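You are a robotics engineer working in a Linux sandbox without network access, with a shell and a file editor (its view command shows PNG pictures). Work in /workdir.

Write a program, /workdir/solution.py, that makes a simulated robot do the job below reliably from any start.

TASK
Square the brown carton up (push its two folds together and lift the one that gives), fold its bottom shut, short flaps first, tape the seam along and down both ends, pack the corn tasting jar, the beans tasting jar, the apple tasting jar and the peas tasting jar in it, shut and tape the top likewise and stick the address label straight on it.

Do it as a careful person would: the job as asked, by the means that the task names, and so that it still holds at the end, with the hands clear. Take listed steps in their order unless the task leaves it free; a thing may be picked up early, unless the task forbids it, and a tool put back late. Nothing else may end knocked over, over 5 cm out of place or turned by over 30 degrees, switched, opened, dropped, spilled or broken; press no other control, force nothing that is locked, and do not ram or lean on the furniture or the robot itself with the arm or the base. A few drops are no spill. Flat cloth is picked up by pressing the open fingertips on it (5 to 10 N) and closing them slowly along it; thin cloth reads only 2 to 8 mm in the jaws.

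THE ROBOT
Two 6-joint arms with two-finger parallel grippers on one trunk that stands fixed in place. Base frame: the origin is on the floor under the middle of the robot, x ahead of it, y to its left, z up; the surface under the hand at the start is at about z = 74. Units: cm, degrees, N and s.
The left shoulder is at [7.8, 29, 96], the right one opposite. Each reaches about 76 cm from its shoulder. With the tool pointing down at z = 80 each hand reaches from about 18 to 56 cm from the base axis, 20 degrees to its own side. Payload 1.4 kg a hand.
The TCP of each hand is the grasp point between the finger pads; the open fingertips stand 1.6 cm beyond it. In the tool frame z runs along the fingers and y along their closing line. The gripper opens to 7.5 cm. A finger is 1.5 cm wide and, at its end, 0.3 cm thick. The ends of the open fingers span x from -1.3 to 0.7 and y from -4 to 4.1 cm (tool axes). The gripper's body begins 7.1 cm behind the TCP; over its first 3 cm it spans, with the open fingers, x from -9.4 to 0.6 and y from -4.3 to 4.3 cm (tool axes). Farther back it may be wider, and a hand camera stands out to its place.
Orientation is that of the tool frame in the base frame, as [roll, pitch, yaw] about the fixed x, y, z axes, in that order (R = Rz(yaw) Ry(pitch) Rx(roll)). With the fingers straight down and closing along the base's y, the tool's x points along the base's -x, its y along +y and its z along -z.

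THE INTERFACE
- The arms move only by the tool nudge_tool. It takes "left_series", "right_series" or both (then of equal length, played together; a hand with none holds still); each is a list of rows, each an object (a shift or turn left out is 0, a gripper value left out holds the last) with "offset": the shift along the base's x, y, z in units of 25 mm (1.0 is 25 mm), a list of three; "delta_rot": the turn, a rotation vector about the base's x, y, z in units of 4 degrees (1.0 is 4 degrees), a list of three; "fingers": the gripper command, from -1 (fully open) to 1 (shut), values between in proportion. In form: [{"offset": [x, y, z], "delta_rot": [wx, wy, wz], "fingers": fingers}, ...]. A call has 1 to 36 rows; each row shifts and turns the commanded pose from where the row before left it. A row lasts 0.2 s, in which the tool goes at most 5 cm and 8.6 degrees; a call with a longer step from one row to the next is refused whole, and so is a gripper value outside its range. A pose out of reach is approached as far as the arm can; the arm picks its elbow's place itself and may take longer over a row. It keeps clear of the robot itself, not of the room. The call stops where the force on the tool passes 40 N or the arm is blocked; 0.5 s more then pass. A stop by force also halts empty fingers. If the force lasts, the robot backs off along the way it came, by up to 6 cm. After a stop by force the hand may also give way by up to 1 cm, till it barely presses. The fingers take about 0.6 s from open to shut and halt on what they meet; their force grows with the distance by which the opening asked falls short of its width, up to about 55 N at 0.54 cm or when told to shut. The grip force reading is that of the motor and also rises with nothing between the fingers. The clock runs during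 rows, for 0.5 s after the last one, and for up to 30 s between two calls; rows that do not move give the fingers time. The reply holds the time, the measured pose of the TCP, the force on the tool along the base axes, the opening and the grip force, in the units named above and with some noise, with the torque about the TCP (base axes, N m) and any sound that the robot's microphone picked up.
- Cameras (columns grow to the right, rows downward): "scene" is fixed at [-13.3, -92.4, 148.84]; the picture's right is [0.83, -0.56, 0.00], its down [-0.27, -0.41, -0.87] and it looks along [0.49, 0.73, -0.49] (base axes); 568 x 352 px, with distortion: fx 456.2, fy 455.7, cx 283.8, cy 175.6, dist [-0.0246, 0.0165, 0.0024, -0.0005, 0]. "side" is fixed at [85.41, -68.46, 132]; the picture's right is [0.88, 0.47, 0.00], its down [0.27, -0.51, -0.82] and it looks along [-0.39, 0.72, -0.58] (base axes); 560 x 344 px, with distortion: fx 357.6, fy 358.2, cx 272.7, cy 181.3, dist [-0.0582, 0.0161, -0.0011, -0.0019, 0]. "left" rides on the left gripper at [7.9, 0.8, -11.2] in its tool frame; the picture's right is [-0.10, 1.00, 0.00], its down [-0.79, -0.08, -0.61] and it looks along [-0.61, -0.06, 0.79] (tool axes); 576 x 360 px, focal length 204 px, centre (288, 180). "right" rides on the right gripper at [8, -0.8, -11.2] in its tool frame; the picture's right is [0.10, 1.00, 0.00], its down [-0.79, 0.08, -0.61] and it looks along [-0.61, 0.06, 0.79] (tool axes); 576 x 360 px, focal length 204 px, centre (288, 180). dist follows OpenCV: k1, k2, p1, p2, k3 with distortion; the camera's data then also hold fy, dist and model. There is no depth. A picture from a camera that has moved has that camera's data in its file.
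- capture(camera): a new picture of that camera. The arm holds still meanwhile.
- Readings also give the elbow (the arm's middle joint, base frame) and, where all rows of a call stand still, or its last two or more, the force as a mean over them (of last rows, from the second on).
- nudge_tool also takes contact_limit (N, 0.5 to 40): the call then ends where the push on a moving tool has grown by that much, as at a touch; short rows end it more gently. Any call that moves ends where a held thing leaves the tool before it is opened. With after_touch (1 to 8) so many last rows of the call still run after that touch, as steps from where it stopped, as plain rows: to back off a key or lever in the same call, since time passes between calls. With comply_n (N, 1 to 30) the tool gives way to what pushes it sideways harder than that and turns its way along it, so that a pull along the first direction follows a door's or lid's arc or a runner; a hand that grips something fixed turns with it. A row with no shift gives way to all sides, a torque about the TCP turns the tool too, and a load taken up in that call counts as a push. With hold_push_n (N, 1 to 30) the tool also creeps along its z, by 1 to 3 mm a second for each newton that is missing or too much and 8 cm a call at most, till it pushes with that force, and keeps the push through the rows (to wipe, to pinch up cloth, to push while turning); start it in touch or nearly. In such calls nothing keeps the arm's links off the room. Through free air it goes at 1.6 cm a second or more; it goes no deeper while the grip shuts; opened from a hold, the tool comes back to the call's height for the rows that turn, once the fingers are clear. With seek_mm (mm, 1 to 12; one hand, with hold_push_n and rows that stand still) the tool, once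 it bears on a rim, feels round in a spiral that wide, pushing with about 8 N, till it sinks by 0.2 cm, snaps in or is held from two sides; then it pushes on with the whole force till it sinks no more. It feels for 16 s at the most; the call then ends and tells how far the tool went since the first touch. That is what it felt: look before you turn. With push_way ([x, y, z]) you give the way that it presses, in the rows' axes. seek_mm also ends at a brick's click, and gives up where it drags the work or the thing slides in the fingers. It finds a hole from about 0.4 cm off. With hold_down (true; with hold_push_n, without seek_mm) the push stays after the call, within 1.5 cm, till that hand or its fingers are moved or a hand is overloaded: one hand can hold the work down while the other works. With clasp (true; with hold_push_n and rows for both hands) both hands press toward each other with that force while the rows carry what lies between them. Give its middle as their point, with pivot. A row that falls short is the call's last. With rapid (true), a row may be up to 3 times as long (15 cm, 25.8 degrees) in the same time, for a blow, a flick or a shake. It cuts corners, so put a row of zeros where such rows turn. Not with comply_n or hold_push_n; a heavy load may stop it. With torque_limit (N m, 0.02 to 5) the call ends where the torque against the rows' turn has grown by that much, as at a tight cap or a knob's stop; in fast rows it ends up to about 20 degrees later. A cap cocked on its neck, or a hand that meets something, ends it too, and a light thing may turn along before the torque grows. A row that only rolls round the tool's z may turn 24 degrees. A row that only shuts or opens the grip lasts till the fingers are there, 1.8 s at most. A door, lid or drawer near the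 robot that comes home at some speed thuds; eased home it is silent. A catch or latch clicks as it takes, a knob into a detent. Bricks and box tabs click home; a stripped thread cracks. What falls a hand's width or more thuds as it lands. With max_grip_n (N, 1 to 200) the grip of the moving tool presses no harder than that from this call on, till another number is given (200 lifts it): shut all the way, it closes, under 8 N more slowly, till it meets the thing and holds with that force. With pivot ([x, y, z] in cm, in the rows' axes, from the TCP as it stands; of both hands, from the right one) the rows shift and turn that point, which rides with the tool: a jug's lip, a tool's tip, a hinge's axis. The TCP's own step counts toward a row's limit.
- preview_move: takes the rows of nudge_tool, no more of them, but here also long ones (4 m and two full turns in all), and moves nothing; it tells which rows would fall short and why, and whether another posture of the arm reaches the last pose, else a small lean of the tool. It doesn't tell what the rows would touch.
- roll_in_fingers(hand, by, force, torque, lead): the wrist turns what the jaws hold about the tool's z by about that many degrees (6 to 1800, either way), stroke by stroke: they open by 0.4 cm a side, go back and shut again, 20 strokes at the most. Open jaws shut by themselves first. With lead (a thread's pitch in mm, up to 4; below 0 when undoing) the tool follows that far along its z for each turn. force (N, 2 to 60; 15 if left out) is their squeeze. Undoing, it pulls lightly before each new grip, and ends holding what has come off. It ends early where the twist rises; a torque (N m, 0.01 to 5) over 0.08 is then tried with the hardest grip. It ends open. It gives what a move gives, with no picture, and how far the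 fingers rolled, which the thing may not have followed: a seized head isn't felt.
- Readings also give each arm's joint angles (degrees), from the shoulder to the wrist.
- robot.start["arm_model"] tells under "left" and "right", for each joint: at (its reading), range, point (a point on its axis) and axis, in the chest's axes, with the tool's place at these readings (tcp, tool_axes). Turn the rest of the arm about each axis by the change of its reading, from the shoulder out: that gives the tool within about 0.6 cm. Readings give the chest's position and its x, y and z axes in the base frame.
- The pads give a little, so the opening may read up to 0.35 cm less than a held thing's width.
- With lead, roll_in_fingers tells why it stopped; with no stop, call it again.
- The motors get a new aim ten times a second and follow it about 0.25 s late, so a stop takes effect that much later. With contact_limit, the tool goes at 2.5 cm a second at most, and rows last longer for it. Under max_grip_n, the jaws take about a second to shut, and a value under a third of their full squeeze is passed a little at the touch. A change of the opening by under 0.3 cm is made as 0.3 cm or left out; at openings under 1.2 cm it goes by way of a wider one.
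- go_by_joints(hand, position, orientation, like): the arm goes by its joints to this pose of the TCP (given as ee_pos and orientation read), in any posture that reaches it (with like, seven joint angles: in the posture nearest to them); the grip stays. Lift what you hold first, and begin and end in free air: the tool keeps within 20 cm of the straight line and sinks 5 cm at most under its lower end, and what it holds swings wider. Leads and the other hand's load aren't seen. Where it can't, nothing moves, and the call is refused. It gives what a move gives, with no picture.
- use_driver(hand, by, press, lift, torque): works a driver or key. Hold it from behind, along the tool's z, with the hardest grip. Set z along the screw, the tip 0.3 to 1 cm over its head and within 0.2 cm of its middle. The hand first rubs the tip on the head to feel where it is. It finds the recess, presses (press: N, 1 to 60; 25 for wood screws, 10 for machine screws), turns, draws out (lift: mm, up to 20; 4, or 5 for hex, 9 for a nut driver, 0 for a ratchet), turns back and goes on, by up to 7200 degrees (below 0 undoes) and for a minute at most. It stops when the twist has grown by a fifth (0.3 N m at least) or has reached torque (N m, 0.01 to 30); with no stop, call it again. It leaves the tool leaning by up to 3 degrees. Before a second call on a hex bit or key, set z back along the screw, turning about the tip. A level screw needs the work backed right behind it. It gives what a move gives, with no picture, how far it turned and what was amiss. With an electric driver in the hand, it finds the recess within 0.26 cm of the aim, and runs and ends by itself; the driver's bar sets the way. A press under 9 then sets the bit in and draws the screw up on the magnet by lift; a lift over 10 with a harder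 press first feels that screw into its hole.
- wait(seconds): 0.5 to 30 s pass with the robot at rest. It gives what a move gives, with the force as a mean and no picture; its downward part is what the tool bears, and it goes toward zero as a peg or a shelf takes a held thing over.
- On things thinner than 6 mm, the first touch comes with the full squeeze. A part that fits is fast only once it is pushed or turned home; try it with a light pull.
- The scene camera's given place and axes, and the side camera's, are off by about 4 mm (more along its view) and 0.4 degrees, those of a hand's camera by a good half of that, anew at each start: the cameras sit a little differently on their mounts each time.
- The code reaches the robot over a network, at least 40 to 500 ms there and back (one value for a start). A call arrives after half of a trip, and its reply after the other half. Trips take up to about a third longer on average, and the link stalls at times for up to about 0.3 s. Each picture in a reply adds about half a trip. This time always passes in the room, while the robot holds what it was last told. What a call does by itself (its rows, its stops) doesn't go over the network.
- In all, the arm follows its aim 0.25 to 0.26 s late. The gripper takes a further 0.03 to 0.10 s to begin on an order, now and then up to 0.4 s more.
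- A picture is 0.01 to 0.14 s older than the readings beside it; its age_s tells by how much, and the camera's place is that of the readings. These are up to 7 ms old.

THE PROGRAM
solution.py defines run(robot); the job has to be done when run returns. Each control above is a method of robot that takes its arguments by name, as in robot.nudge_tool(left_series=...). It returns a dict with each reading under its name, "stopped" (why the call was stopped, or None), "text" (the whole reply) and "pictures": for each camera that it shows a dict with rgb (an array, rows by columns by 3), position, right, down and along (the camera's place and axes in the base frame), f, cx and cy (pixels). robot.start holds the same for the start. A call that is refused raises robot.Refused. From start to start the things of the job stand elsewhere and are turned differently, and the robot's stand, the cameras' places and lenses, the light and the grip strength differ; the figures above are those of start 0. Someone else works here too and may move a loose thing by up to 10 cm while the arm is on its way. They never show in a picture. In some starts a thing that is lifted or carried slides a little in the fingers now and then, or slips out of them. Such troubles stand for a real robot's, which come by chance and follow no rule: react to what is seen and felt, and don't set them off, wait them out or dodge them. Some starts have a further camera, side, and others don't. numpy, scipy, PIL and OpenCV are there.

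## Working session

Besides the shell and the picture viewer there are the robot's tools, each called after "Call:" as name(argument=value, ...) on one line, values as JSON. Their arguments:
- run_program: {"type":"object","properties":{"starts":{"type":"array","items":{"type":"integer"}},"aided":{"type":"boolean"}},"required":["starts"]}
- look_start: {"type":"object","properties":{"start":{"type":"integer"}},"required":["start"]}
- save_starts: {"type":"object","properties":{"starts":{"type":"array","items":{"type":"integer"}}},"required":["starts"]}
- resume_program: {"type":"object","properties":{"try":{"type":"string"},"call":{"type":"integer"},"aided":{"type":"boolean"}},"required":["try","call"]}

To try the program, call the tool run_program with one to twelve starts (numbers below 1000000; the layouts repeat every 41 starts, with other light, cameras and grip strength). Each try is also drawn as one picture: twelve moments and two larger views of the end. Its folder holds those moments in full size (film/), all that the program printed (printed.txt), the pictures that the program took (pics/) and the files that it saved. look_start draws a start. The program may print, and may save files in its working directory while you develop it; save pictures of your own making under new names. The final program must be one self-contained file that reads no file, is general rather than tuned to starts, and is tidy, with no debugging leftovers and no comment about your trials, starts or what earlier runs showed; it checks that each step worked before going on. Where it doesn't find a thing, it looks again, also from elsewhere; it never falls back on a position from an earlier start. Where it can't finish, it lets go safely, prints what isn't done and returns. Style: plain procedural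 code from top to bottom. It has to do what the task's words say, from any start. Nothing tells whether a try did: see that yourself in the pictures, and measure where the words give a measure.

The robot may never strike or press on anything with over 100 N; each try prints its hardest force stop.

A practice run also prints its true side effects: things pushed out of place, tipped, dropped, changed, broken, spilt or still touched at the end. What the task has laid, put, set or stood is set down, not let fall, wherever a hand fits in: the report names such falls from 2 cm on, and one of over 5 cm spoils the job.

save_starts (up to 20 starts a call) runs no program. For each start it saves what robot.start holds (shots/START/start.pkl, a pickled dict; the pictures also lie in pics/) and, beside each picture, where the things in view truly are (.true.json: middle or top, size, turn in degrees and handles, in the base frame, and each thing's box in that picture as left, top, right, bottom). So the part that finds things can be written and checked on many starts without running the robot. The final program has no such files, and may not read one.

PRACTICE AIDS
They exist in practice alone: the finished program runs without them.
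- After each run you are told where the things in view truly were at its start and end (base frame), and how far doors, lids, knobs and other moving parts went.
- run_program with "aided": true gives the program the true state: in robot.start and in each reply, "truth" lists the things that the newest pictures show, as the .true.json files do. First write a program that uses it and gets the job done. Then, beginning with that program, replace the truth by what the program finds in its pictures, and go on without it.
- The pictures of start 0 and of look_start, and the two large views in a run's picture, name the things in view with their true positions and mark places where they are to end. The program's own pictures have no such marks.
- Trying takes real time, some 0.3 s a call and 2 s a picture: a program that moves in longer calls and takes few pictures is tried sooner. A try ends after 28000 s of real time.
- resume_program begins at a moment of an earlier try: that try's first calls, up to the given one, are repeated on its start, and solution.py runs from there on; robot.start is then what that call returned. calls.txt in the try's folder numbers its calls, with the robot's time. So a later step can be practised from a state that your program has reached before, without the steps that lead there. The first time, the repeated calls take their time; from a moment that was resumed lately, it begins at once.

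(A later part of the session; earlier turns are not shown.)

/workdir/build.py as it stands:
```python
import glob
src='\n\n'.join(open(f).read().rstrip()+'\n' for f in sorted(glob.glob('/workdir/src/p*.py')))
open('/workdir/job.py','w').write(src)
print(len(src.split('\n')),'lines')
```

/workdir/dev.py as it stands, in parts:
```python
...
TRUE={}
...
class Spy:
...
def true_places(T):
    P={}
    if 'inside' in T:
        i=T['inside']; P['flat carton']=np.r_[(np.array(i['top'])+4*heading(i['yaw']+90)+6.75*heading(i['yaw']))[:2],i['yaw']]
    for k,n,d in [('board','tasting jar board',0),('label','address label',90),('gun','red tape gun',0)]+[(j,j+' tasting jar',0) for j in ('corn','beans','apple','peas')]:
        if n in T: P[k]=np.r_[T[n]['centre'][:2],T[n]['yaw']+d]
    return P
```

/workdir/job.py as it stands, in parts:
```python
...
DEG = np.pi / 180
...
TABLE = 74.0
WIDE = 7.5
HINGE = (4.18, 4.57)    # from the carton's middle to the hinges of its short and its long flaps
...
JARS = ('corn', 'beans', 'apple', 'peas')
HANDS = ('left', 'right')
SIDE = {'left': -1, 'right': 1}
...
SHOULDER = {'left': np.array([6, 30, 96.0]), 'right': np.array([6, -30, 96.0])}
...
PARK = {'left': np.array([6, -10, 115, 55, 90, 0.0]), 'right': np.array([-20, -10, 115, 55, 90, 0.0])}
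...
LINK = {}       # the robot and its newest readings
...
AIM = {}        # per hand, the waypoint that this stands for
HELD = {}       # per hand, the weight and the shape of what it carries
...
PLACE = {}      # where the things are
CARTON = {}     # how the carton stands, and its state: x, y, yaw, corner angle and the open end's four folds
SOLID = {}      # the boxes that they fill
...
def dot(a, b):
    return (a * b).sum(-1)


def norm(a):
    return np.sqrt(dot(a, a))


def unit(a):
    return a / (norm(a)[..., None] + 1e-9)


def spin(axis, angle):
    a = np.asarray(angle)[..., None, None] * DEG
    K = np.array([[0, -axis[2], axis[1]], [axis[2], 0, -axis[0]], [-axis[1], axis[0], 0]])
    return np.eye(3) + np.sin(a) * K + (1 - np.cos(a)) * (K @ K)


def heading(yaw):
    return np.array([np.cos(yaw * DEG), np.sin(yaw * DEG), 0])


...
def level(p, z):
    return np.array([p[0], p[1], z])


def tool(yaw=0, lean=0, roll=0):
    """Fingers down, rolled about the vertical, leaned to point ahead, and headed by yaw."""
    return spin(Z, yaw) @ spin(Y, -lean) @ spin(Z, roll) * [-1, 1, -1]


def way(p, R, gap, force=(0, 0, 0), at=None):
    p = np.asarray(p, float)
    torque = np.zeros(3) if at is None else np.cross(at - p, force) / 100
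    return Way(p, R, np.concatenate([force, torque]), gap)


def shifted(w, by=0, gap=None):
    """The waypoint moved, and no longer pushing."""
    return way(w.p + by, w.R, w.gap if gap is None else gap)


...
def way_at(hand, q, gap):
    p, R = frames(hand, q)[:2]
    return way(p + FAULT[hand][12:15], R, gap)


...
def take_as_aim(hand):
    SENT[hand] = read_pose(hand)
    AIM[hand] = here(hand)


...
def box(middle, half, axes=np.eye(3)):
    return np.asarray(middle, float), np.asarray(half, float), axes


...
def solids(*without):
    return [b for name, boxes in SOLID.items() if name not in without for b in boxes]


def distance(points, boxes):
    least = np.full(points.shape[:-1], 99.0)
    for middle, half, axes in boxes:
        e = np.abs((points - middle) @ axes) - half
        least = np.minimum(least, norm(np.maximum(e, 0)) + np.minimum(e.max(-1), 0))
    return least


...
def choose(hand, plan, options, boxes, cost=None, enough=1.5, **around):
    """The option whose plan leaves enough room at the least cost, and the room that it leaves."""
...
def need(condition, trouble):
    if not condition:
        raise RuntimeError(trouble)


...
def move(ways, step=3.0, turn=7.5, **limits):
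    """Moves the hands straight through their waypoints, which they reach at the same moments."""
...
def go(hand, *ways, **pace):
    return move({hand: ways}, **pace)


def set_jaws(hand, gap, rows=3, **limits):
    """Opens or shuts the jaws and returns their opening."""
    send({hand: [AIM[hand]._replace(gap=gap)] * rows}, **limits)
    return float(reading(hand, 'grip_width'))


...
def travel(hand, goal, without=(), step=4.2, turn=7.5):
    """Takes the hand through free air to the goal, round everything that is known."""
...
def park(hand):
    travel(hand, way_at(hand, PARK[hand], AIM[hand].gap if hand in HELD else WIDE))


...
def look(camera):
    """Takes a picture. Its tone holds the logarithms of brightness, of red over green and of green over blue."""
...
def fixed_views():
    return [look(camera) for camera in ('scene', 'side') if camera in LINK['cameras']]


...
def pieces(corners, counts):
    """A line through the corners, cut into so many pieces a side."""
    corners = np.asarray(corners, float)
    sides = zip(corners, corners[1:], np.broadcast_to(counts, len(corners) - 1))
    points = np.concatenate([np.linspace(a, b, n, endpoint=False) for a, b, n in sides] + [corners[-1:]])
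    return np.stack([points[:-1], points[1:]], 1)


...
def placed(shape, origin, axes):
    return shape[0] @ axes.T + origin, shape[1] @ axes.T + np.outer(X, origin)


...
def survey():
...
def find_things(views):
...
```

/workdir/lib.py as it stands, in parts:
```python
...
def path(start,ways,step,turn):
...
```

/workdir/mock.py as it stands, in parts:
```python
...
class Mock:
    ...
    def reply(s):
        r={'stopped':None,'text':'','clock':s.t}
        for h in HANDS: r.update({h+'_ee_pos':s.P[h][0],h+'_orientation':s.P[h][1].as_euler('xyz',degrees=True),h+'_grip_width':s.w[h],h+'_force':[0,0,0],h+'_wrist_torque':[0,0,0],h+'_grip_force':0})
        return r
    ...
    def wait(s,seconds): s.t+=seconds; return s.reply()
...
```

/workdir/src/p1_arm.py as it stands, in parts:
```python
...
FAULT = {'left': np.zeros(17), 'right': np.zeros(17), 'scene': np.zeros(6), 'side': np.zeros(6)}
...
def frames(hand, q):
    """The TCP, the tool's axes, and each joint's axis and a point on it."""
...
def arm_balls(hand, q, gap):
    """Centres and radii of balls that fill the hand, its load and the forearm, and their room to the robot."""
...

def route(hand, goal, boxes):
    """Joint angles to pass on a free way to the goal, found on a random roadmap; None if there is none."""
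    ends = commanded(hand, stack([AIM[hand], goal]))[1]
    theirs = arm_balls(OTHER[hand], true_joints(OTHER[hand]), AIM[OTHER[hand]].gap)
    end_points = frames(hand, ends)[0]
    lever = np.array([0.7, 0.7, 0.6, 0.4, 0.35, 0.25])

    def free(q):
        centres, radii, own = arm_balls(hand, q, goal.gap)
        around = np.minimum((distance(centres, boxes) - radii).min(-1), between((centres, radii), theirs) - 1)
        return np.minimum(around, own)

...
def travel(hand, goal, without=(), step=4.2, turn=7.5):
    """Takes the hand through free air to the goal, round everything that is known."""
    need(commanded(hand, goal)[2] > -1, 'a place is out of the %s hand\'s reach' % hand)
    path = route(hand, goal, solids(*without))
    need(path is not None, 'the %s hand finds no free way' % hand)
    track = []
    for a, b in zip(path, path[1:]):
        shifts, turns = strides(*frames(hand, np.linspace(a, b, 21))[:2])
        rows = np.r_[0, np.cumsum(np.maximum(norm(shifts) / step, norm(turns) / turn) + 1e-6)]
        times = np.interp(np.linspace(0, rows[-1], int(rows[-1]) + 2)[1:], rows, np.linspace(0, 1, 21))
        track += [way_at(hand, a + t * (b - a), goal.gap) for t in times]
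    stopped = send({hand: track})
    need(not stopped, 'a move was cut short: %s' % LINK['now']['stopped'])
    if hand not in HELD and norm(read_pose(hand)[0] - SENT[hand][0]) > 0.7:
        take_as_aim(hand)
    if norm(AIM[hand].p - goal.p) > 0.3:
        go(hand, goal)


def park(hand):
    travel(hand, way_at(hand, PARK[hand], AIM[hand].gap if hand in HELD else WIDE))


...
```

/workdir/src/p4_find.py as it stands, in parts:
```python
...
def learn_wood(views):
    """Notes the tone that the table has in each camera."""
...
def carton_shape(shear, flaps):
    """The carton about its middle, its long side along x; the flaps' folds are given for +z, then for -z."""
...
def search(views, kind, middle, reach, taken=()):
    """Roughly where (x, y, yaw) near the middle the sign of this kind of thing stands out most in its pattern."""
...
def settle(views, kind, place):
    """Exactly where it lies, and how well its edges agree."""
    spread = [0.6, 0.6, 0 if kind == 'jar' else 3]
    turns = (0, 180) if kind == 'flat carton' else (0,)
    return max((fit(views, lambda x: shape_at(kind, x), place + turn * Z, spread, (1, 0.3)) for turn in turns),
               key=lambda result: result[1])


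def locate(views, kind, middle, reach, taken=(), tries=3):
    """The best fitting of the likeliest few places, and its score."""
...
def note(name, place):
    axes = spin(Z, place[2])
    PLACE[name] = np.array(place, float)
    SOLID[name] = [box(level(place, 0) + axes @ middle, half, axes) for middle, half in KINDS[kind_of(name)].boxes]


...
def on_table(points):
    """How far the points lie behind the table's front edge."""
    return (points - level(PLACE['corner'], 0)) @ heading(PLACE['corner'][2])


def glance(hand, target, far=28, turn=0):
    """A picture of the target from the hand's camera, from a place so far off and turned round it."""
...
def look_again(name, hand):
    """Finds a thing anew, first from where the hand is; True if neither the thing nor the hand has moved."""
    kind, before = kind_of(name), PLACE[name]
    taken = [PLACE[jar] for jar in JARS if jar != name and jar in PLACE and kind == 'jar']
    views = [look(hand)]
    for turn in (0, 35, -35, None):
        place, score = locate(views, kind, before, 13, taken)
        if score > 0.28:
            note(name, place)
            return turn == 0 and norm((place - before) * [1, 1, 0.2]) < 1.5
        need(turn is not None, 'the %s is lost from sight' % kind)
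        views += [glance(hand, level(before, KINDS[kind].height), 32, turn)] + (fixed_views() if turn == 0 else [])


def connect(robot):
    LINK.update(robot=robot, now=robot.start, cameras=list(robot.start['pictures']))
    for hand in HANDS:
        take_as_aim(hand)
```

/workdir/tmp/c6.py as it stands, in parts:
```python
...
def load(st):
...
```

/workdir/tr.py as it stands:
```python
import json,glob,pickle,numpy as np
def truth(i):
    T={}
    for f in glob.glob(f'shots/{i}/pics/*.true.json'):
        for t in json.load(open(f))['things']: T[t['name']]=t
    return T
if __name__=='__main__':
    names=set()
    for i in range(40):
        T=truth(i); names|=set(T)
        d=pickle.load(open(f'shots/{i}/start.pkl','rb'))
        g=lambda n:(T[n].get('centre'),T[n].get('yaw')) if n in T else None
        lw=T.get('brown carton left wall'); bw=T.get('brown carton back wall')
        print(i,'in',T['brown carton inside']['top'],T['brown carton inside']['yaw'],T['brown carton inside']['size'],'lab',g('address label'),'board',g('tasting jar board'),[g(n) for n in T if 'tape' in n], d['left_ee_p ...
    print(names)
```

```bash
cd /workdir && python3 - <<'E'
s=open('src/p4_find.py').read()
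s=s.replace("""        place, score = locate(views, kind, before, 13, taken)
        if score > 0.28:""","""        place, score = settle(views, kind, before)
        if score < 0.36:
            place, score = locate(views, kind, before, 13, taken)
        if score > (0.34 if turn == 0 else 0.28):""")
a=s.index("def connect")
s=s[:a]+'''# How the carton may stand: its tilt, the height of its middle and the fold of the flaps at its other end.
STANCES = {'lying': (spin(X, 90), 81.1, 0), 'on legs': (np.eye(3), 85.35, 0),
           'on end': (spin(Y, -90), 83.85, 90), 'upright': (np.eye(3), 78.7, 90)}


def carton_frame(state=None):
    """The carton's middle and axes; x runs along its long side, z out of the end that is being worked on."""
    state = CARTON['state'] if state is None else state
    tilt, height, _ = STANCES[CARTON['stance']]
    sunk = 6.75 * (1 - np.sin(state[3] * DEG)) * (CARTON['stance'] == 'lying')
    return level(state, height - sunk), spin(Z, state[2]) @ tilt


def carton_model(state):
    return placed(carton_shape(state[3], np.r_[state[4:], [STANCES[CARTON['stance']][2]] * 4]), *carton_frame(state))


def carton_boxes(state):
    return [box(corner + (a + b) / 2, [norm(a) / 2, norm(b) / 2, 0.2], unit(np.array([a, b, np.cross(a, b)])).T)
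            for corner, a, b in carton_model(np.asarray(state, float))[1]]


def note_carton(state, stance=None):
    CARTON.update(state=np.array(state, float), stance=stance or CARTON['stance'])
    SOLID['carton'] = carton_boxes(CARTON['state'])


def see_carton(hand, loose=1.0, folds=6, views=None):
    """Measures the carton, which may be loose cm and its folds so many degrees off; returns how far it has moved."""
    before = CARTON['state']
    spread = np.r_[loose, loose, 4 * loose, 2 + 2 * loose, np.broadcast_to(folds, 4)]
    views = views or [glance(hand, carton_frame()[0])] + fixed_views()
    for turn in (40, -40, None):
        state, score = fit(views, carton_model, before, spread)
        if score < 0.3:
            starts = [before + np.r_[r * heading(a), np.zeros(5)] for r in (4, 9) for a in range(0, 360, 360 // (r + 2))]
            rough = [fit(views, carton_model, start, np.r_[2, 2, 10, 3, spread[4:] / 2], (1, 0.3)) for start in starts]
            other = fit(views, carton_model, max(rough, key=lambda result: result[1])[0], spread)
            state, score = other if other[1] > score else (state, score)
        if score > 0.24:
            note_carton(state)
            return norm(state[:2] - before[:2]) + abs(state[2] - before[2]) / 6
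        need(turn is not None, 'the carton is not as it should be')
        views = views + [glance(hand, carton_frame()[0], 32, turn)]


'''+s[a:]
open('src/p4_find.py','w').write(s)
E
cat > src/p5_square.py <<'E'
# ---------------------------------------------------------------- squaring the carton and standing it up

def outline(place, half_x, half_y):
    """Points round a rectangle on the table."""
    corners = np.array([(1, 1, 0), (-1, 1, 0), (-1, -1, 0), (1, -1, 0), (1, 1, 0)]) * [half_x, half_y, 0]
    return level(place, TABLE + 0.5) + pieces(corners, 10)[:, 0] @ spin(Z, place[2]).T


def others():
    return solids('table', 'flat carton', 'carton')


def squaring_ways(hand, place, angles, tilt, lean, aside):
    """The hand at its fold of the flat carton while the short walls rise by these angles."""
    ex, ey = heading(place[2]), heading(place[2] + 90)
    ways = []
    for angle in angles:
        rise = 13.5 * (np.cos(angle * DEG) * ex + np.sin(angle * DEG) * Z)
        push = np.interp(angle, [1, 2, 10, 30, 60], [0, 22, 20, 10, 6]) * unit(19 * ex + rise)
        foot = level(place, TABLE) + aside * ey
        if hand == 'left':
            R = spin(ex, tilt) @ tool(place[2], lean, 90)
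            tip = foot - (16.95 - 0.02 * norm(push)) * ex + (0.15 + abs(R[2, 0])) * Z
            ways.append(way(tip - R @ [-0.3, 0, 1.6], R, 0, dot(push, ex) * ex))
        else:
            on_top = np.interp(angle, [80, 98], [0, 1])
            R = spin(ex, tilt) @ tool(place[2] + 180, np.interp(angle, [80, 98, 125], [lean, 6, 0]), -90)
            sideways = 3.05 - 0.02 * norm(push) + np.interp(angle, [120, 150], [0, 6.5])
            height = np.interp(angle, [2, 30, 80, 98, 125], [-0.05, -0.2, -0.3, -0.2, 0.5]) + abs(R[2, 0])
            tip = foot + rise + sideways * ex + height * Z
            ways.append(way(tip - R @ [-0.3, -2, 1.6], R, 4, (on_top - 1) * push - on_top * (9 * Z + 1.5 * ex)))
    return ways


def pinch_way(state, axes, origin, tilt, aside, lean=0, gap=0):
    """The right hand on the long flap that lies uppermost while the carton is on its side."""
    R = axes @ spin(Y, tilt) @ spin(X, -lean) * [1, -1, -1] * [-1, -1, 1]
    return way(origin + axes @ (6.93 * heading(state[3]) + aside * X + (HINGE[1] + 3) * Z), R, gap)


def squaring_plan(place):
    """How each hand is to be held for squaring the carton at this place, and the room that this leaves."""
    grips, least = {}, 9
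    for hand, angles, leans in (('left', [1, 2], (25, 12)), ('right', [1, 2, 50, 80, 98, 150], (25,))):
        def plan(*grip):
            ways = squaring_ways(hand, place, angles, *grip)
            return [shifted(ways[0], 1.5 * SIDE[hand] * heading(place[2]) + up * Z) for up in (5, 0)] + ways

        grips[hand], spare = choose(hand, plan, product((-24, -12, 0, 12, 24), leans, (0,)), others(),
                                    lambda tilt, lean, aside: abs(tilt) / 40 - lean / 100)
        least = min(least, spare)
    lying = level(place, STANCES['lying'][1]) - 2 * heading(place[2]), spin(Z, place[2]) @ spin(X, 90)
    return grips, min(least, standing_plan([0, 0, 0, 85], *lying)[1])


def standing_ways(state, origin, axes, tilt, aside, ahead):
    """The right hand's way to the upper flap, and on till the carton hangs from it."""
    at = pinch_way(state, axes, origin, tilt, aside, 35, WIDE)
    out = axes[:, 2]
    ways = [shifted(at, 6.5 * out + 3.7 * Z), shifted(at, 1.2 * Z)]
    for raised, lean, up, on in ((0, 35, 0.6, 0), (12, 36, 3.5, 0.2), (35, 30, 7, 0.5), (62, 18, 9.5, 0.8), (84, 2, 10.5, 1)):
        R = pinch_way(state, spin(axes[:, 0], -raised) @ axes, origin, tilt, aside, lean).R
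        ways.append(way(at.p + up * Z - on * ahead * out, R, 0))
    return ways


def standing_plan(state, origin, axes):
    return choose('right', lambda *grip: standing_ways(state, origin, axes, *grip),
                  product((-30, -15, 0, 15, 30), (0,), (8, 4, 0, -4)), others(),
                  lambda tilt, aside, ahead: abs(tilt) / 60 - ahead / 40)


def squaring_place():
    """The place nearest to the flat carton's where there is room to square it."""
    now = PLACE['flat carton']
    places = np.array([now] + list(product(range(30, 48, 2), range(-32, -3, 2), range(-120, -59, 10))))
    places = places[np.argsort(norm((places - now) * [1, 1, 0.25]))]
    around = min(1.5, distance(outline(now, 16.5, 11.4), others()).min() - 0.2)
    best = -9, now
    for place in places:
        swept = [outline(p, 16.5, 11.4) for p in np.linspace(now, place, 7)]
        if distance(np.array(swept), others()).min() > around and on_table(outline(place, 16.5, 4.5)).min() > 0.5:
            spare = squaring_plan(place)[1] - 0.5 * (place != now).any()
            if spare > 0.7:
                return place
            best = max(best, (spare, place), key=lambda result: result[0])
    return best[1]


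def slide_flat(goal):
    """Draws the flat carton toward the goal with both open fingertips pressed on it."""
    now = PLACE['flat carton']

    def plan(along, across, twist, lean):
        ways = []
        for place in np.linspace(now, goal, 5):
            tip = level(place, TABLE + 1.1) + spin(Z, place[2]) @ [along, across, 0]
            lean_here = lean + np.interp(norm((tip - SHOULDER['right'])[:2]), [40, 60], [0, 40])
            R = tool(place[2] - (now[2] + goal[2]) / 2 + twist, lean_here)
            ways.append(way(tip - 1.6 * R[:, 2], R, WIDE, -9 * Z + 3 * unit(level(goal - now, 0))))
        return [shifted(ways[0], 7 * Z), shifted(ways[0], 0.5 * Z)] + ways + [shifted(ways[-1], up * Z) for up in (0.5, 7)]

    grip, _ = choose('right', plan, product((-7, -3), (-3, 0, 3), range(-30, 61, 15), (0, 15)), others(),
                     lambda along, across, twist, lean: (abs(along + 3) + abs(across)) / 30 + lean / 100)
    ways = plan(*grip)
    travel('right', ways[0])
    if look_again('flat carton', 'right'):
        go('right', ways[1], step=2)
        go('right', *ways[2:-1], step=0.8, turn=2.5)
        go('right', ways[-1])
        note('flat carton', goal)


def raise_walls(place, grips):
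    """Pushes the folds together, lifts the right one and bends the corners well past square, as they spring back."""
    def both(angles, **pace):
        move({hand: squaring_ways(hand, place, angles, *grips[hand]) for hand in HANDS}, **pace)

    ex = heading(place[2])
    move({hand: [shifted(AIM[hand], -5 * Z)] for hand in HANDS}, step=1.2)
    both([1, 2], step=0.5, turn=2)
    both(range(4, 99, 2), step=0.8, turn=2.5)
    go('left', shifted(AIM['left'], -1.5 * ex + Z), shifted(AIM['left'], -5 * ex + 10 * Z), step=2)
    note_carton(np.r_[place[:2] - 7.7 * ex[:2], place[2], 98, np.zeros(4)], 'lying')
    del SOLID['flat carton']
    park('left')
    bent = squaring_ways('right', place, range(100, 149, 3), *grips['right'])
    go('right', *bent, step=0.8, turn=2.5)
    go('right', shifted(bent[-1], 2.5 * ex + 4 * Z), shifted(bent[-1], 7 * ex + 7 * Z),
       shifted(bent[-1], 11 * ex + 9 * Z), step=1)
    note_carton(np.r_[place[:2], place[2], 85, np.zeros(4)])


def square_up():
    for _ in range(7):
        goal = squaring_place()
        if (goal != PLACE['flat carton']).any():
            park('left')
            slide_flat(goal)
            views = [glance('right', level(PLACE['flat carton'], TABLE), 32)] + fixed_views()
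            note('flat carton', locate(views, 'flat carton', PLACE['flat carton'], 15)[0])
            continue
        grips, _ = squaring_plan(goal)
        for hand in ('right', 'left'):
            first = squaring_ways(hand, goal, [1], *grips[hand])[0]
            travel(hand, shifted(first, 1.5 * SIDE[hand] * heading(goal[2]) + 5 * Z))
        if look_again('flat carton', 'right') and norm(goal[:2] - PLACE['flat carton'][:2]) < 0.7:
            raise_walls(goal, grips)
            see_carton('right', loose=2.5, folds=3)
            need(CARTON['state'][3] > 70, 'the carton does not stay square')
            return
    need(False, 'there is no room to square the carton')


def work_place():
    """Where the carton is to stand, as (x, y, yaw): within the right hand's reach, and as near the left as it can."""
    for azimuth in range(30, 0, -1):
        place = level(SHOULDER['right'] + 41 * heading(azimuth), azimuth - 26)
        if distance(outline(place, 9.9, 7.1), others()).min() > 3.5:
            break
    return place + max(0, 1 - on_table(outline(place, 9.9, 7.1)).min()) * X


def stand_up(stance):
    """Takes the carton by its uppermost flap and stands it at the work place with that end up."""
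    for _ in range(4):
        state, (origin, axes) = CARTON['state'], carton_frame()
        grip, _ = standing_plan(state, origin, axes)
        ways = standing_ways(state, origin, axes, *grip)
        travel('right', ways[0])
        if see_carton('right', 0.7, 3, [look('right')] + fixed_views()) < 1.2 and norm(AIM['right'].p - ways[0].p) < 1:
            break
    go('right', ways[1], step=1.5)
    go('right', ways[2]._replace(gap=2.2), step=0.2, max_grip_n=25)
    go('right', ways[3]._replace(gap=2.2), step=1)
    set_jaws('right', 0, 5)
    go('right', *ways[4:], step=1, turn=4)
    place = work_place()
    goal = level(place, STANCES[stance][1])

    def plan(half_turn):
        down = pinch_way(state, spin(Z, place[2] + half_turn), goal, *grip[:2])
        return [shifted(down, 4.5 * Z), down, shifted(down, 6 * Z, 4)]

    option, _ = choose('right', plan, [(0,), (180,)], others())
    above, down, clear = plan(*option)
    travel('right', above, without=['carton'], step=2, turn=5)
    go('right', shifted(down, 0.3 * Z), step=0.6)
    set_jaws('right', 4)
    go('right', clear, step=1.5)
    note_carton(np.r_[place, state[3:]], stance)
    see_carton('right', loose=2, folds=8)
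E
cat >> dev.py <<'E'
def true_carton(tag=''):
    T={k:t for k,t in TRUE.items() if t['call']>LINK['robot'].moved}; sh=None
    for n in ('left wall','right wall','back wall'):
        if n in T: sh=T[n]['now'] if n!='back wall' else 180-T[n]['now']
    if sh is None: return print(tag,'no truth')
    k=np.cos(sh*DEG)*6.8; s=np.sin(sh*DEG); W={'front':(-k,-6.9*s,4.55),'back':(k,6.9*s,4.55),'left':(-9.7,0,4.2),'right':(9.7,0,4.2)}; A=[]; B=[]
    for w,(a,b,h) in W.items():
        n='brown carton' if w=='front' else w+' wall'
        if n in T: A.append([a,b,0]); B.append(T[n]['centre'])
        for e,sg in (('top',-1),('bottom',1)):
            if '%s %s flap'%(w,e) in T: A.append([a,b,sg*h]); B.append(T['%s %s flap'%(w,e)]['pivot'])
    A=np.array(A); B=np.array(B); M=Rotation.align_vectors(B-B.mean(0),A-A.mean(0))[0].as_matrix(); O=B.mean(0)-M@A.mean(0)
    o,ax=carton_frame(); end='bottom' if M[:,2]@ax[:,2]>0 else 'top'; f=[]
    for d in (X,Y,-X,-Y):
        w=max(W,key=lambda w:unit(M@[*W[w][:2],0])@ax@d); t=T.get('%s %s flap'%(w,end)); f.append('%d'%round(t['now']) if t else '?')
    x=M[:,0]*np.sign(M[:,0]@ax[:,0]); z=M[:,2]*np.sign(M[:,2]@ax[:,2]); r=Rotation.from_matrix(np.c_[x,np.cross(z,x),z]@ax.T).as_rotvec(degrees=True)
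    st=CARTON['state']; print(tag,'n%d t%d'%(LINK['robot'].n,LINK['now']['clock']),'est %.1f %.1f y%d s%d'%tuple(st[:4]),*st[4:].round().astype(int),'| true d%.1f %.1f %.1f r%d %d %d s%d'%(*(O-o),*r.round(),sh),*f)
SCORE=[0]
def spy_on():
    f0,s0=job.fit,job.see_carton
    def fit(*a,**k):
        r=f0(*a,**k); SCORE[0]=r[1]; return r
    def see(*a,**k):
        try: return s0(*a,**k)
        finally: true_carton('see %.2f'%SCORE[0])
    job.fit,job.see_carton=fit,see
STATE=('SENT','AIM','HELD','FAULT','PLACE','SOLID','CARTON')
def save(name):
    pickle.dump(({k:getattr(job,k) for k in STATE},{k:v for k,v in LINK.items() if k not in('robot','now')},LINK['robot'].n,LINK['now']['clock']),open('state_%s.pkl'%name,'wb')); print('== %s n%d t%d'%(name,LINK['robot'].n,LINK['now']['clock']))
def restore(robot):
    import glob
    for f in sorted(glob.glob('/workdir/runs/*/state_*.pkl'),reverse=True):
        S,L,n,t=pickle.load(open(f,'rb'))
        if abs(t-robot.start['clock'])<0.25 and all(norm(S['SENT'][h][0]-robot.start[h+'_ee_pos'])<6 for h in HANDS):
            for k in STATE: getattr(job,k).clear(); getattr(job,k).update(S[k])
            LINK.update(L,robot=robot,now=robot.start); robot.n=robot.moved=n; return f.split('state_')[1][:-4]
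    raise RuntimeError('no state for %s'%robot.start['clock'])
def practise(robot,steps):
    robot=Spy(robot); spy_on(); names=[n for n,_ in steps]
    if robot.start['clock']>1: steps=steps[names.index(restore(robot))+1:]
    else: connect(robot)
    for n,f in steps:
        try: f()
        except Exception as e:
            print('FAILED',n,'n%d'%robot.n,repr(e)[:200],[(x.name,x.lineno) for x in traceback.extract_tb(e.__traceback__)[2:]]); fixed_views(); 'state' in CARTON and true_carton('end'); return
        LINK['now']=robot.wait(seconds=0.5); save(n)
E
cat >> mock.py <<'E'
from tr import truth
def scene(s):
    "the things of a layout, from the saved truth"
    for d in (AIM,HELD,PLACE,SOLID,CARTON): d.clear()
    connect(Mock(s)); P=true_places({k.replace('brown carton ',''):t for k,t in truth(s).items()}); R=pickle.load(open('/workdir/tmp/rooms.pkl','rb'))[s]
    P.setdefault('gun',R['gun'])
    for j in JARS: P.setdefault(j,P['board'])
    for n,p in P.items(): note(n,p)
    c=PLACE['corner']=R['corner']; A=spin(Z,c[2]); SOLID['table']=[box([60,0,64],[60,120,10])]; SOLID['wall']=[box(level(c,100)+9*A[:,1],[100,10,60],A)]
    B=A@spin(Y,31); SOLID['placard']=[box(level(c,74)+A@[45,-67,0]+B@[3,0,15],[3,23,16],B)]
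    for h in HANDS: 
        w=way_at(h,PARK[h],7.5); LINK['robot'].P[h]=(w.p,Rotation.from_matrix(w.R)); LINK['now']=LINK['robot'].reply(); take_as_aim(h)
def blind():
    job.look=lambda c:None; job.look_again=lambda *a:True; job.locate=lambda v,k,p,*a,**kw:(p,1)
    def see(hand,loose=1,folds=6,views=None):
        if not views: glance(hand,carton_frame()[0])
        return 0
    job.see_carton=see; c0=job.choose
    def ch(*a,**k):
        r=c0(*a,**k); CH[sys._getframe(1).f_code.co_name+':%d'%sys._getframe(1).f_lineno+a[0][0]]=r; return r
    job.choose=ch
CH={}
E
python3 build.py; cat > tmp/rooms.py <<'E'
import sys; sys.path.insert(0,'/workdir')
from mock import *
R={}
for s in range(40):
    AIM.clear(); connect(Mock(s)); V=[look(c) for c in LINK['cameras']]; learn_wood(V)
    R[s]={'gun':locate(V,'gun',(45,-48),19)[0],'corner':search(V,'corner',(23,54),20)}; print(s,*[v.round().astype(int) for v in R[s].values()],end='; ')
pickle.dump(R,open('tmp/rooms.pkl','wb'))
E
python3 tmp/rooms.py
```

```text
1210 lines
0 [ 53 -55  -3] [31 49  0]; 1 [ 38 -58   0] [22 42  0]; 2 [ 48 -48  17] [26 49  2]; 3 [ 36 -52  -8] [23 51 -4]; 4 [ 42 -42  17] [25 56  0]; 5 [ 55 -48  -9] [32 50 -2]; 6 [ 34 -46   2] [20 57 -4]; 7 [ 41 -46 -15] [32 57 -8]; 8 [ 48 -45 -11] [24 49  0]; 9 [ 37 -43  -2] [27 55 -8]; 10 [ 41 -52   4] [31 50 -4]; 11 [ 39 -51 -18] [23 47 -4]; 12 [ 49 -53  12] [24 49  2]; 13 [ 41 -43  -4] [14 57  4]; 14 [ 45 -46  18] [20 49  2]; 15 [ 44 -44   8] [17 54  2]; 16 [ 38 -42 -13] [28 52 -6]; 17 [ 39 -58 -14] [21 47 -2]; 18 [ 41 -58   0] [25 44 -2]; 19 [ 35 -57 -12] [26 44 -8]; 20 [ 55 -54 -32] [36 44 -4]; 21 [ 44 -58   1] [28 44 -2]; 22 [ 39 -45  18] [26 53 -4]; 23 [ 37 -53  -8] [29 50 -6]; 24 [ 57 -47  -1] [25 47  4]; 25 [ 52 -44  -9] [23 50  4]; 26 [ 48 -43  -8] [25 55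  0]; 27 [ 45 -50   4] [22 45  2]; 28 [ 39 -53  11] [26 46 -6]; 29 [ 33 -50 -11] [27 47 -6]; 30 [ 41 -46  23] [10 57 -8]; 31 [ 54 -50  -9] [32 51 -4]; 32 [ 45 -48  56] [32 53 -6]; 33 [ 52 -39 -14] [17 56  8]; 34 [ 47 -55 -19] [29 41  0]; 35 [ 50 -53 -13] [26 51 -4]; 36 [ 49 -41   3] [26 61  0]; 37 [ 47 -55  -6] [35 41 -4]; 38 [ 52 -54  63] [21 49  4]; 39 [ 42 -41   0] [13 56  4]; 
```

```bash
cd /workdir && python3 - <<'E'
import pickle
R=pickle.load(open('tmp/rooms.pkl','rb'))
for s in (32,38): R[s]['gun'][2]=0; R[s]['gun'][1]+=3
pickle.dump(R,open('tmp/rooms.pkl','wb'))
s=open('src/p5_square.py').read()
s=s.replace("def pinch_way(state, axes, origin, tilt, aside, lean=0, gap=0):","def pinch_way(state, axes, origin, tilt, facing, lean=0, gap=0):")
s=s.replace("* [1, -1, -1] * [-1, -1, 1]","* [facing, -facing, -1]").replace(" + aside * X + (HINGE"," + (HINGE")
a=s.index("def standing_ways"); b=s.index("def squaring_place")
s=s[:a]+s[a:b].replace("aside","facing").replace("(0,), (8","(1, -1), (8")+s[b:]
s=s.replace("tilt, lean, aside","tilt, lean").replace(" + aside * ey","").replace("leans, (0,))","leans)").replace("ex, ey = heading(place[2]), heading(place[2] + 90)","ex = heading(place[2])")
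open('src/p5_square.py','w').write(s)
E
python3 build.py; cat > tmp/t.py <<'E'
import sys; sys.path.insert(0,'/workdir')
from mock import *
blind()
for s in map(int,sys.argv[1:]) if sys.argv[1:] else range(40):
    scene(s); CH.clear(); p=PLACE['flat carton']; t=time.time(); e=''
    try: square_up(); stand_up('on legs')
    except RuntimeError as x: e=str(x)+str([f.name+':%d'%f.lineno for f in traceback.extract_tb(x.__traceback__)[1:-1]])
    print(s,p.round().astype(int),(PLACE['flat carton']-p).round().astype(int),'%ds'%(time.time()-t),*['%s%s%.1f'%(k[:3],str(v[0]).replace(' ',''),v[1]) for k,v in CH.items() if v[1]<1.2],e)
E
python3 tmp/t.py
```

```text
1210 lines
0 [ 54 -19 -87] [-8 -1 -3] 0s sta(180,)-0.5 a place is out of the right hand's reach['stand_up:1207', 'go:347', 'move:341', 'send:307']
1 [ 39 -34 -58] [  1   6 -12] 1s sta(0,)-4.1 a place is out of the right hand's reach['stand_up:1204', 'travel:399']
2 [ 46 -12 -93] [0 0 0] 0s sta(180,)-0.2 
3 [ 37 -23 -67] [0 0 0] 0s sta(0,-1,8)0.9 sta(0,)-4.1 a place is out of the right hand's reach['stand_up:1204', 'travel:399']
4 [ 50 -15 -89] [ -4   3 -11] 0s sta(180,)-0.2 
5 [  52  -24 -101] [-6  2  1] 0s sta(180,)-0.2 
6 [  32   -9 -128] [ 0 -3  8] 0s sta(180,)-0.2 
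7 [ 42 -15 -77] [0 0 0] 0s sta(180,)-0.2 
8 [ 50 -18 -66] [-4  4 -4] 0s sta(180,)-0.2 
9 [  36  -15 -117] [0 0 0] 0s sta(180,)-0.2 
10 [  44  -18 -142] [ 0  0 22] 0s 
11 [ 38 -18 -53] [0 0 0] 0s sta(0,)-4.1 a place is out of the right hand's reach['stand_up:1204', 'travel:399']
12 [  46  -20 -100] [0 0 0] 0s sta(180,)-0.2 
13 [ 32  -6 -92] [0 0 0] 0s sta(0,1,8)0.7 sta(180,)-0.2 
14 [ 42 -22 -87] [ -2   4 -13] 1s sta(180,)-0.2 
15 [ 43 -19 -58] [ 1  5 -2] 1s sta(0,)-4.1 a place is out of the right hand's reach['stand_up:1204', 'travel:399']
16 [  36  -17 -132] [ 0  1 12] 0s sta(180,)-0.2 
17 [ 41 -30 -74] [1 2 4] 0s sta(0,)-4.1 a place is out of the right hand's reach['stand_up:1204', 'travel:399']
18 [  36  -24 -101] [0 0 0] 0s sta(15,1,8)0.5 
19 [ 37 -31 -99] [ 1  3 19] 2s sta(15,-1,8)1.0 sta(180,)-8.2 a place is out of the right hand's reach['stand_up:1204', 'travel:399']
20 [ 52 -25 -60] [ -6   1 -10] 0s sta(0,)-5.3 a place is out of the right hand's reach['stand_up:1204', 'travel:399']
21 [  44  -31 -123] [-6  1 23] 4s squ(12,12)1.0 sta(0,1,8)0.6 sta(180,)-0.2 
22 [ 46 -14 -80] [ 0 -2 10] 0s sta(0,)-4.1 a place is out of the right hand's reach['stand_up:1204', 'travel:399']
23 [ 47 -23 -77] [0 0 0] 0s sta(0,)-4.1 a place is out of the right hand's reach['stand_up:1204', 'travel:399']
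24 [ 49 -17 -49] [ -5  -1 -11] 0s sta(0,)-4.1 a place is out of the right hand's reach['stand_up:1204', 'travel:399']
25 [ 51 -17 -67] [-5  3  7] 0s sta(0,)-4.1 a place is out of the right hand's reach['stand_up:1204', 'travel:399']
26 [  46  -14 -117] [0 0 0] 0s 
27 [  42  -19 -109] [0 0 0] 0s sta(180,)-0.2 
28 [  41  -22 -103] [0 0 0] 0s sta(180,)-0.2 
29 [ 37 -16 -95] [0 0 0] 0s sta(180,)-0.2 
30 [ 39 -15 -40] [ -3   1 -40] 4s sta(180,)-0.2 
31 [  49  -12 -115] [-3 -2 -5] 0s 
32 [ 40 -14 -97] [0 0 0] 0s sta(180,)-0.2 
33 [  45   -6 -119] [0 0 0] 0s a place is out of the left hand's reach['square_up:1165', 'raise_walls:1140', 'go:347', 'move:341', 'send:307']
34 [ 49 -30 -17] [0 0 0] 0s squ(0,25)-4.7 squ(24,25)-25.2 a place is out of the right hand's reach['square_up:1163', 'travel:399']
35 [ 52 -22 -70] [-6  0  0] 0s sta(0,)-4.1 a place is out of the right hand's reach['stand_up:1204', 'travel:399']
36 [53 -7 15] [ -7  -1 -75] 0s sta(180,)-0.2 
37 [  49  -27 -106] [-9 -1 -4] 1s sta(180,)-0.2 
38 [ 47 -20 -81] [0 0 0] 0s squ(0,12)0.9 sta(180,)-0.2 
39 [ 43 -13 -41] [ -1   1 -19] 0s sta(0,)-4.1 a place is out of the right hand's reach['stand_up:1204', 'travel:399']
```

```bash
cd /workdir && python3 - <<'E'
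s=open('src/p5_square.py').read()
a=s.index("def standing_ways"); b=s.index("def slide_flat")
s=s[:a]+'''def standing_ways(state, origin, axes, tilt, facing, half_turn, ahead):
    """The right hand's way to the upper flap, on till the carton hangs from it, down at the work place, and off."""
    at = pinch_way(state, axes, origin, tilt, facing, 35, WIDE)
    out, place = axes[:, 2], PLACE['work']
    ways = [shifted(at, 6.5 * out + 3.7 * Z), shifted(at, 1.2 * Z)]
    for raised, lean, up, on in ((0, 35, 0.6, 0), (12, 36, 3.5, 0.2), (35, 30, 6, 0.5), (62, 18, 7.5, 0.8), (84, 2, 8.5, 1)):
        R = pinch_way(state, spin(axes[:, 0], -raised) @ axes, origin, tilt, facing, lean).R
        ways.append(way(at.p + up * Z - on * ahead * out, R, 0))
    down = pinch_way(state, spin(Z, place[2] + half_turn), level(place, STANCES['on legs'][1]), tilt, facing)
    return ways + [shifted(down, 3.2 * Z), down, shifted(down, 6 * Z - 6 * heading(place[2]), 4)]


def standing_plan(state, origin, axes):
    options = [(tilt, facing, 90 + 90 * facing, ahead) for tilt in (-24, -12, 0, 12, 24) for facing in (1, -1)
               for ahead in (8, 4, 0, -4)]
    return choose('right', lambda *grip: standing_ways(state, origin, axes, *grip), options, others(),
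                  lambda tilt, facing, half_turn, ahead: abs(tilt) / 60 - ahead / 40)


def squaring_place():
    """The place nearest to the flat carton's where there is room to square it."""
    now = PLACE['flat carton']
    places = np.array([now] + list(product(range(30, 48, 2), range(-32, -3, 2), range(-125, -44, 10))))
    best = -99, now
    for place in places[np.argsort(norm((places - now) * [1, 1, 0.25]))]:
        swept = distance(np.array([outline(p, 16.5, 11.4) for p in np.linspace(now, place, 9)]), others()).min(1)
        spare = min(swept.min() + max(0, 1 - swept[0]), on_table(outline(place, 16.5, 4.5)).min() + 2)
        if spare > best[0]:
            spare = min(spare, squaring_plan(place)[1] - 0.5 * (place != now).any())
            best = max(best, (spare, place), key=lambda result: result[0])
        if best[0] > 0.7:
            break
    return best[1]


'''+s[b:]
a=s.index("    go('right', *ways[4:], step=1, turn=4)"); b=s.index("    travel('right', above")
s=s[:a]+"    go('right', *ways[4:-3], step=1, turn=4)\n    above, down, clear = ways[-3:]\n"+s[b:]
s=s.replace("np.r_[place, state[3:]], stance","np.r_[PLACE['work'], state[3:]], stance")
s=s.replace("for up in (5, 0)] + ways","for up in (8, 5, 0)] + ways").replace("-5 * ex + 10 * Z","-3.5 * ex + 8 * Z").replace("1.5 * SIDE[hand] * heading(place[2]) + up * Z","(1.5 + up // 8) * SIDE[hand] * heading(place[2]) + up * Z")
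s=s.replace("def square_up():\n","def square_up():\n    PLACE['work'] = work_place()\n")
open('src/p5_square.py','w').write(s)
s=open('tmp/t.py').read()
s=s.replace("],e)","],e,end='\\n' if e else '| ')").replace("s,p.round().astype(int),","s,")
open('tmp/t.py','w').write(s)
E
python3 build.py; python3 tmp/t.py
```

```text
1204 lines
0 [-8 -1  2] 0s | 1 [ 1 10  3] 6s | 2 [0 0 0] 0s | 3 [  1   3 -18] 2s | 4 [-4  5  4] 1s | 5 [-6  2  6] 0s | 6 [ 0 -3  3] 1s the left hand finds no free way['square_up:1167', 'raise_walls:1144', 'park:417', 'travel:401']
7 [0 0 0] 0s | 8 [-4  2  1] 0s | 9 [0 0 0] 0s | 10 [-2  0 17] 0s | 11 [0 0 8] 0s | 12 [0 0 0] 0s | 13 [0 0 0] 0s sta(0,1,180,8)0.7 | 14 [-4  0 -8] 2s | 15 [ 1  7 -7] 5s | 16 [0 1 7] 0s | 17 [  1   6 -11] 4s sta(0,1,180,8)1.0 | 18 [0 0 0] 0s sta(12,1,180,8)0.9 | 19 [1 5 4] 2s sta(0,1,180,8)0.9 | 20 [-6  1 -5] 1s the left hand finds no free way['square_up:1167', 'raise_walls:1144', 'park:417', 'travel:401']
21 [-6 -1 18] 7s sta(0,1,180,8)0.8 | 22 [ -8  -2 -25] 4s the left hand finds no free way['square_up:1167', 'raise_walls:1144', 'park:417', 'travel:401']
23 [0 0 0] 0s | 24 [-5 -1 -6] 1s | 25 [-7  3  2] 1s sta(0,1,180,8)1.2 | 26 [0 0 0] 0s | 27 [0 0 0] 0s | 28 [0 0 0] 0s | 29 [0 0 0] 0s the left hand finds no free way['square_up:1167', 'raise_walls:1144', 'park:417', 'travel:401']
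30 [ -1   1 -45] 12s | 31 [-3 -2 10] 0s | 32 [0 0 0] 0s the left hand finds no free way['square_up:1167', 'raise_walls:1144', 'park:417', 'travel:401']
33 [-1 -2  4] 0s | 34 [-11   2 -88] 5s squ(12,25)1.2 sta(0,1,180,8)1.1 | 35 [-6  0  5] 0s | 36 [ -7   1 -70] 1s | 37 [-7 -3 11] 1s sta(0,1,180,8)1.0 | 38 [0 0 0] 0s squ(0,12)0.9 the left hand finds no free way['square_up:1167', 'raise_walls:1144', 'park:417', 'travel:401']
39 [-3  5 -4] 1s the left hand finds no free way['square_up:1167', 'raise_walls:1144', 'park:417', 'travel:401']
```

```bash
cd /workdir && python3 - <<'E'
s=open('src/p1_arm.py').read()
s=s.replace("""        centres, radii, own = arm_balls(hand, q, goal.gap)
""","""        centres, radii, own = arm_balls(hand, q, gap_on_way(hand, q, goal))
""")
s=s.replace('''def route(''','''def gap_on_way(hand, q, goal):
    """The jaws keep their opening for the first half of a way."""
    p = frames(hand, q)[0] + FAULT[hand][12:15]
    return np.where(norm(p - AIM[hand].p) < norm(p - goal.p) - 0.1, AIM[hand].gap, goal.gap)


def route(''')
s=s.replace("track += [way_at(hand, a + t * (b - a), goal.gap) for t in times]","track += [way_at(hand, q, gap_on_way(hand, q, goal)) for q in a + np.outer(times, b - a)]")
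s=s.replace("way_at(hand, PARK[hand], AIM[hand].gap if hand in HELD else WIDE)","way_at(hand, PARK[hand], AIM[hand].gap)")
open('src/p1_arm.py','w').write(s)
E
python3 build.py; python3 tmp/t.py 6 20 22 29 32 38 39; cat > solution.py <<'E'
import sys; sys.path.insert(0,'/workdir')
from dev import *
def run(robot):
    practise(robot,[('found',lambda:find_things(survey())),('squared',square_up),('stood',lambda:stand_up('on legs'))])
E
```

```text
1210 lines
6 [ 0 -3  3] 0s | 20 [-6  1 -5] 0s | 22 [ -8  -2 -25] 4s | 29 [0 0 0] 0s | 32 [0 0 0] 0s | 38 [0 0 0] 0s squ(0,12)0.9 | 39 [-3  5 -4] 1s | 
```

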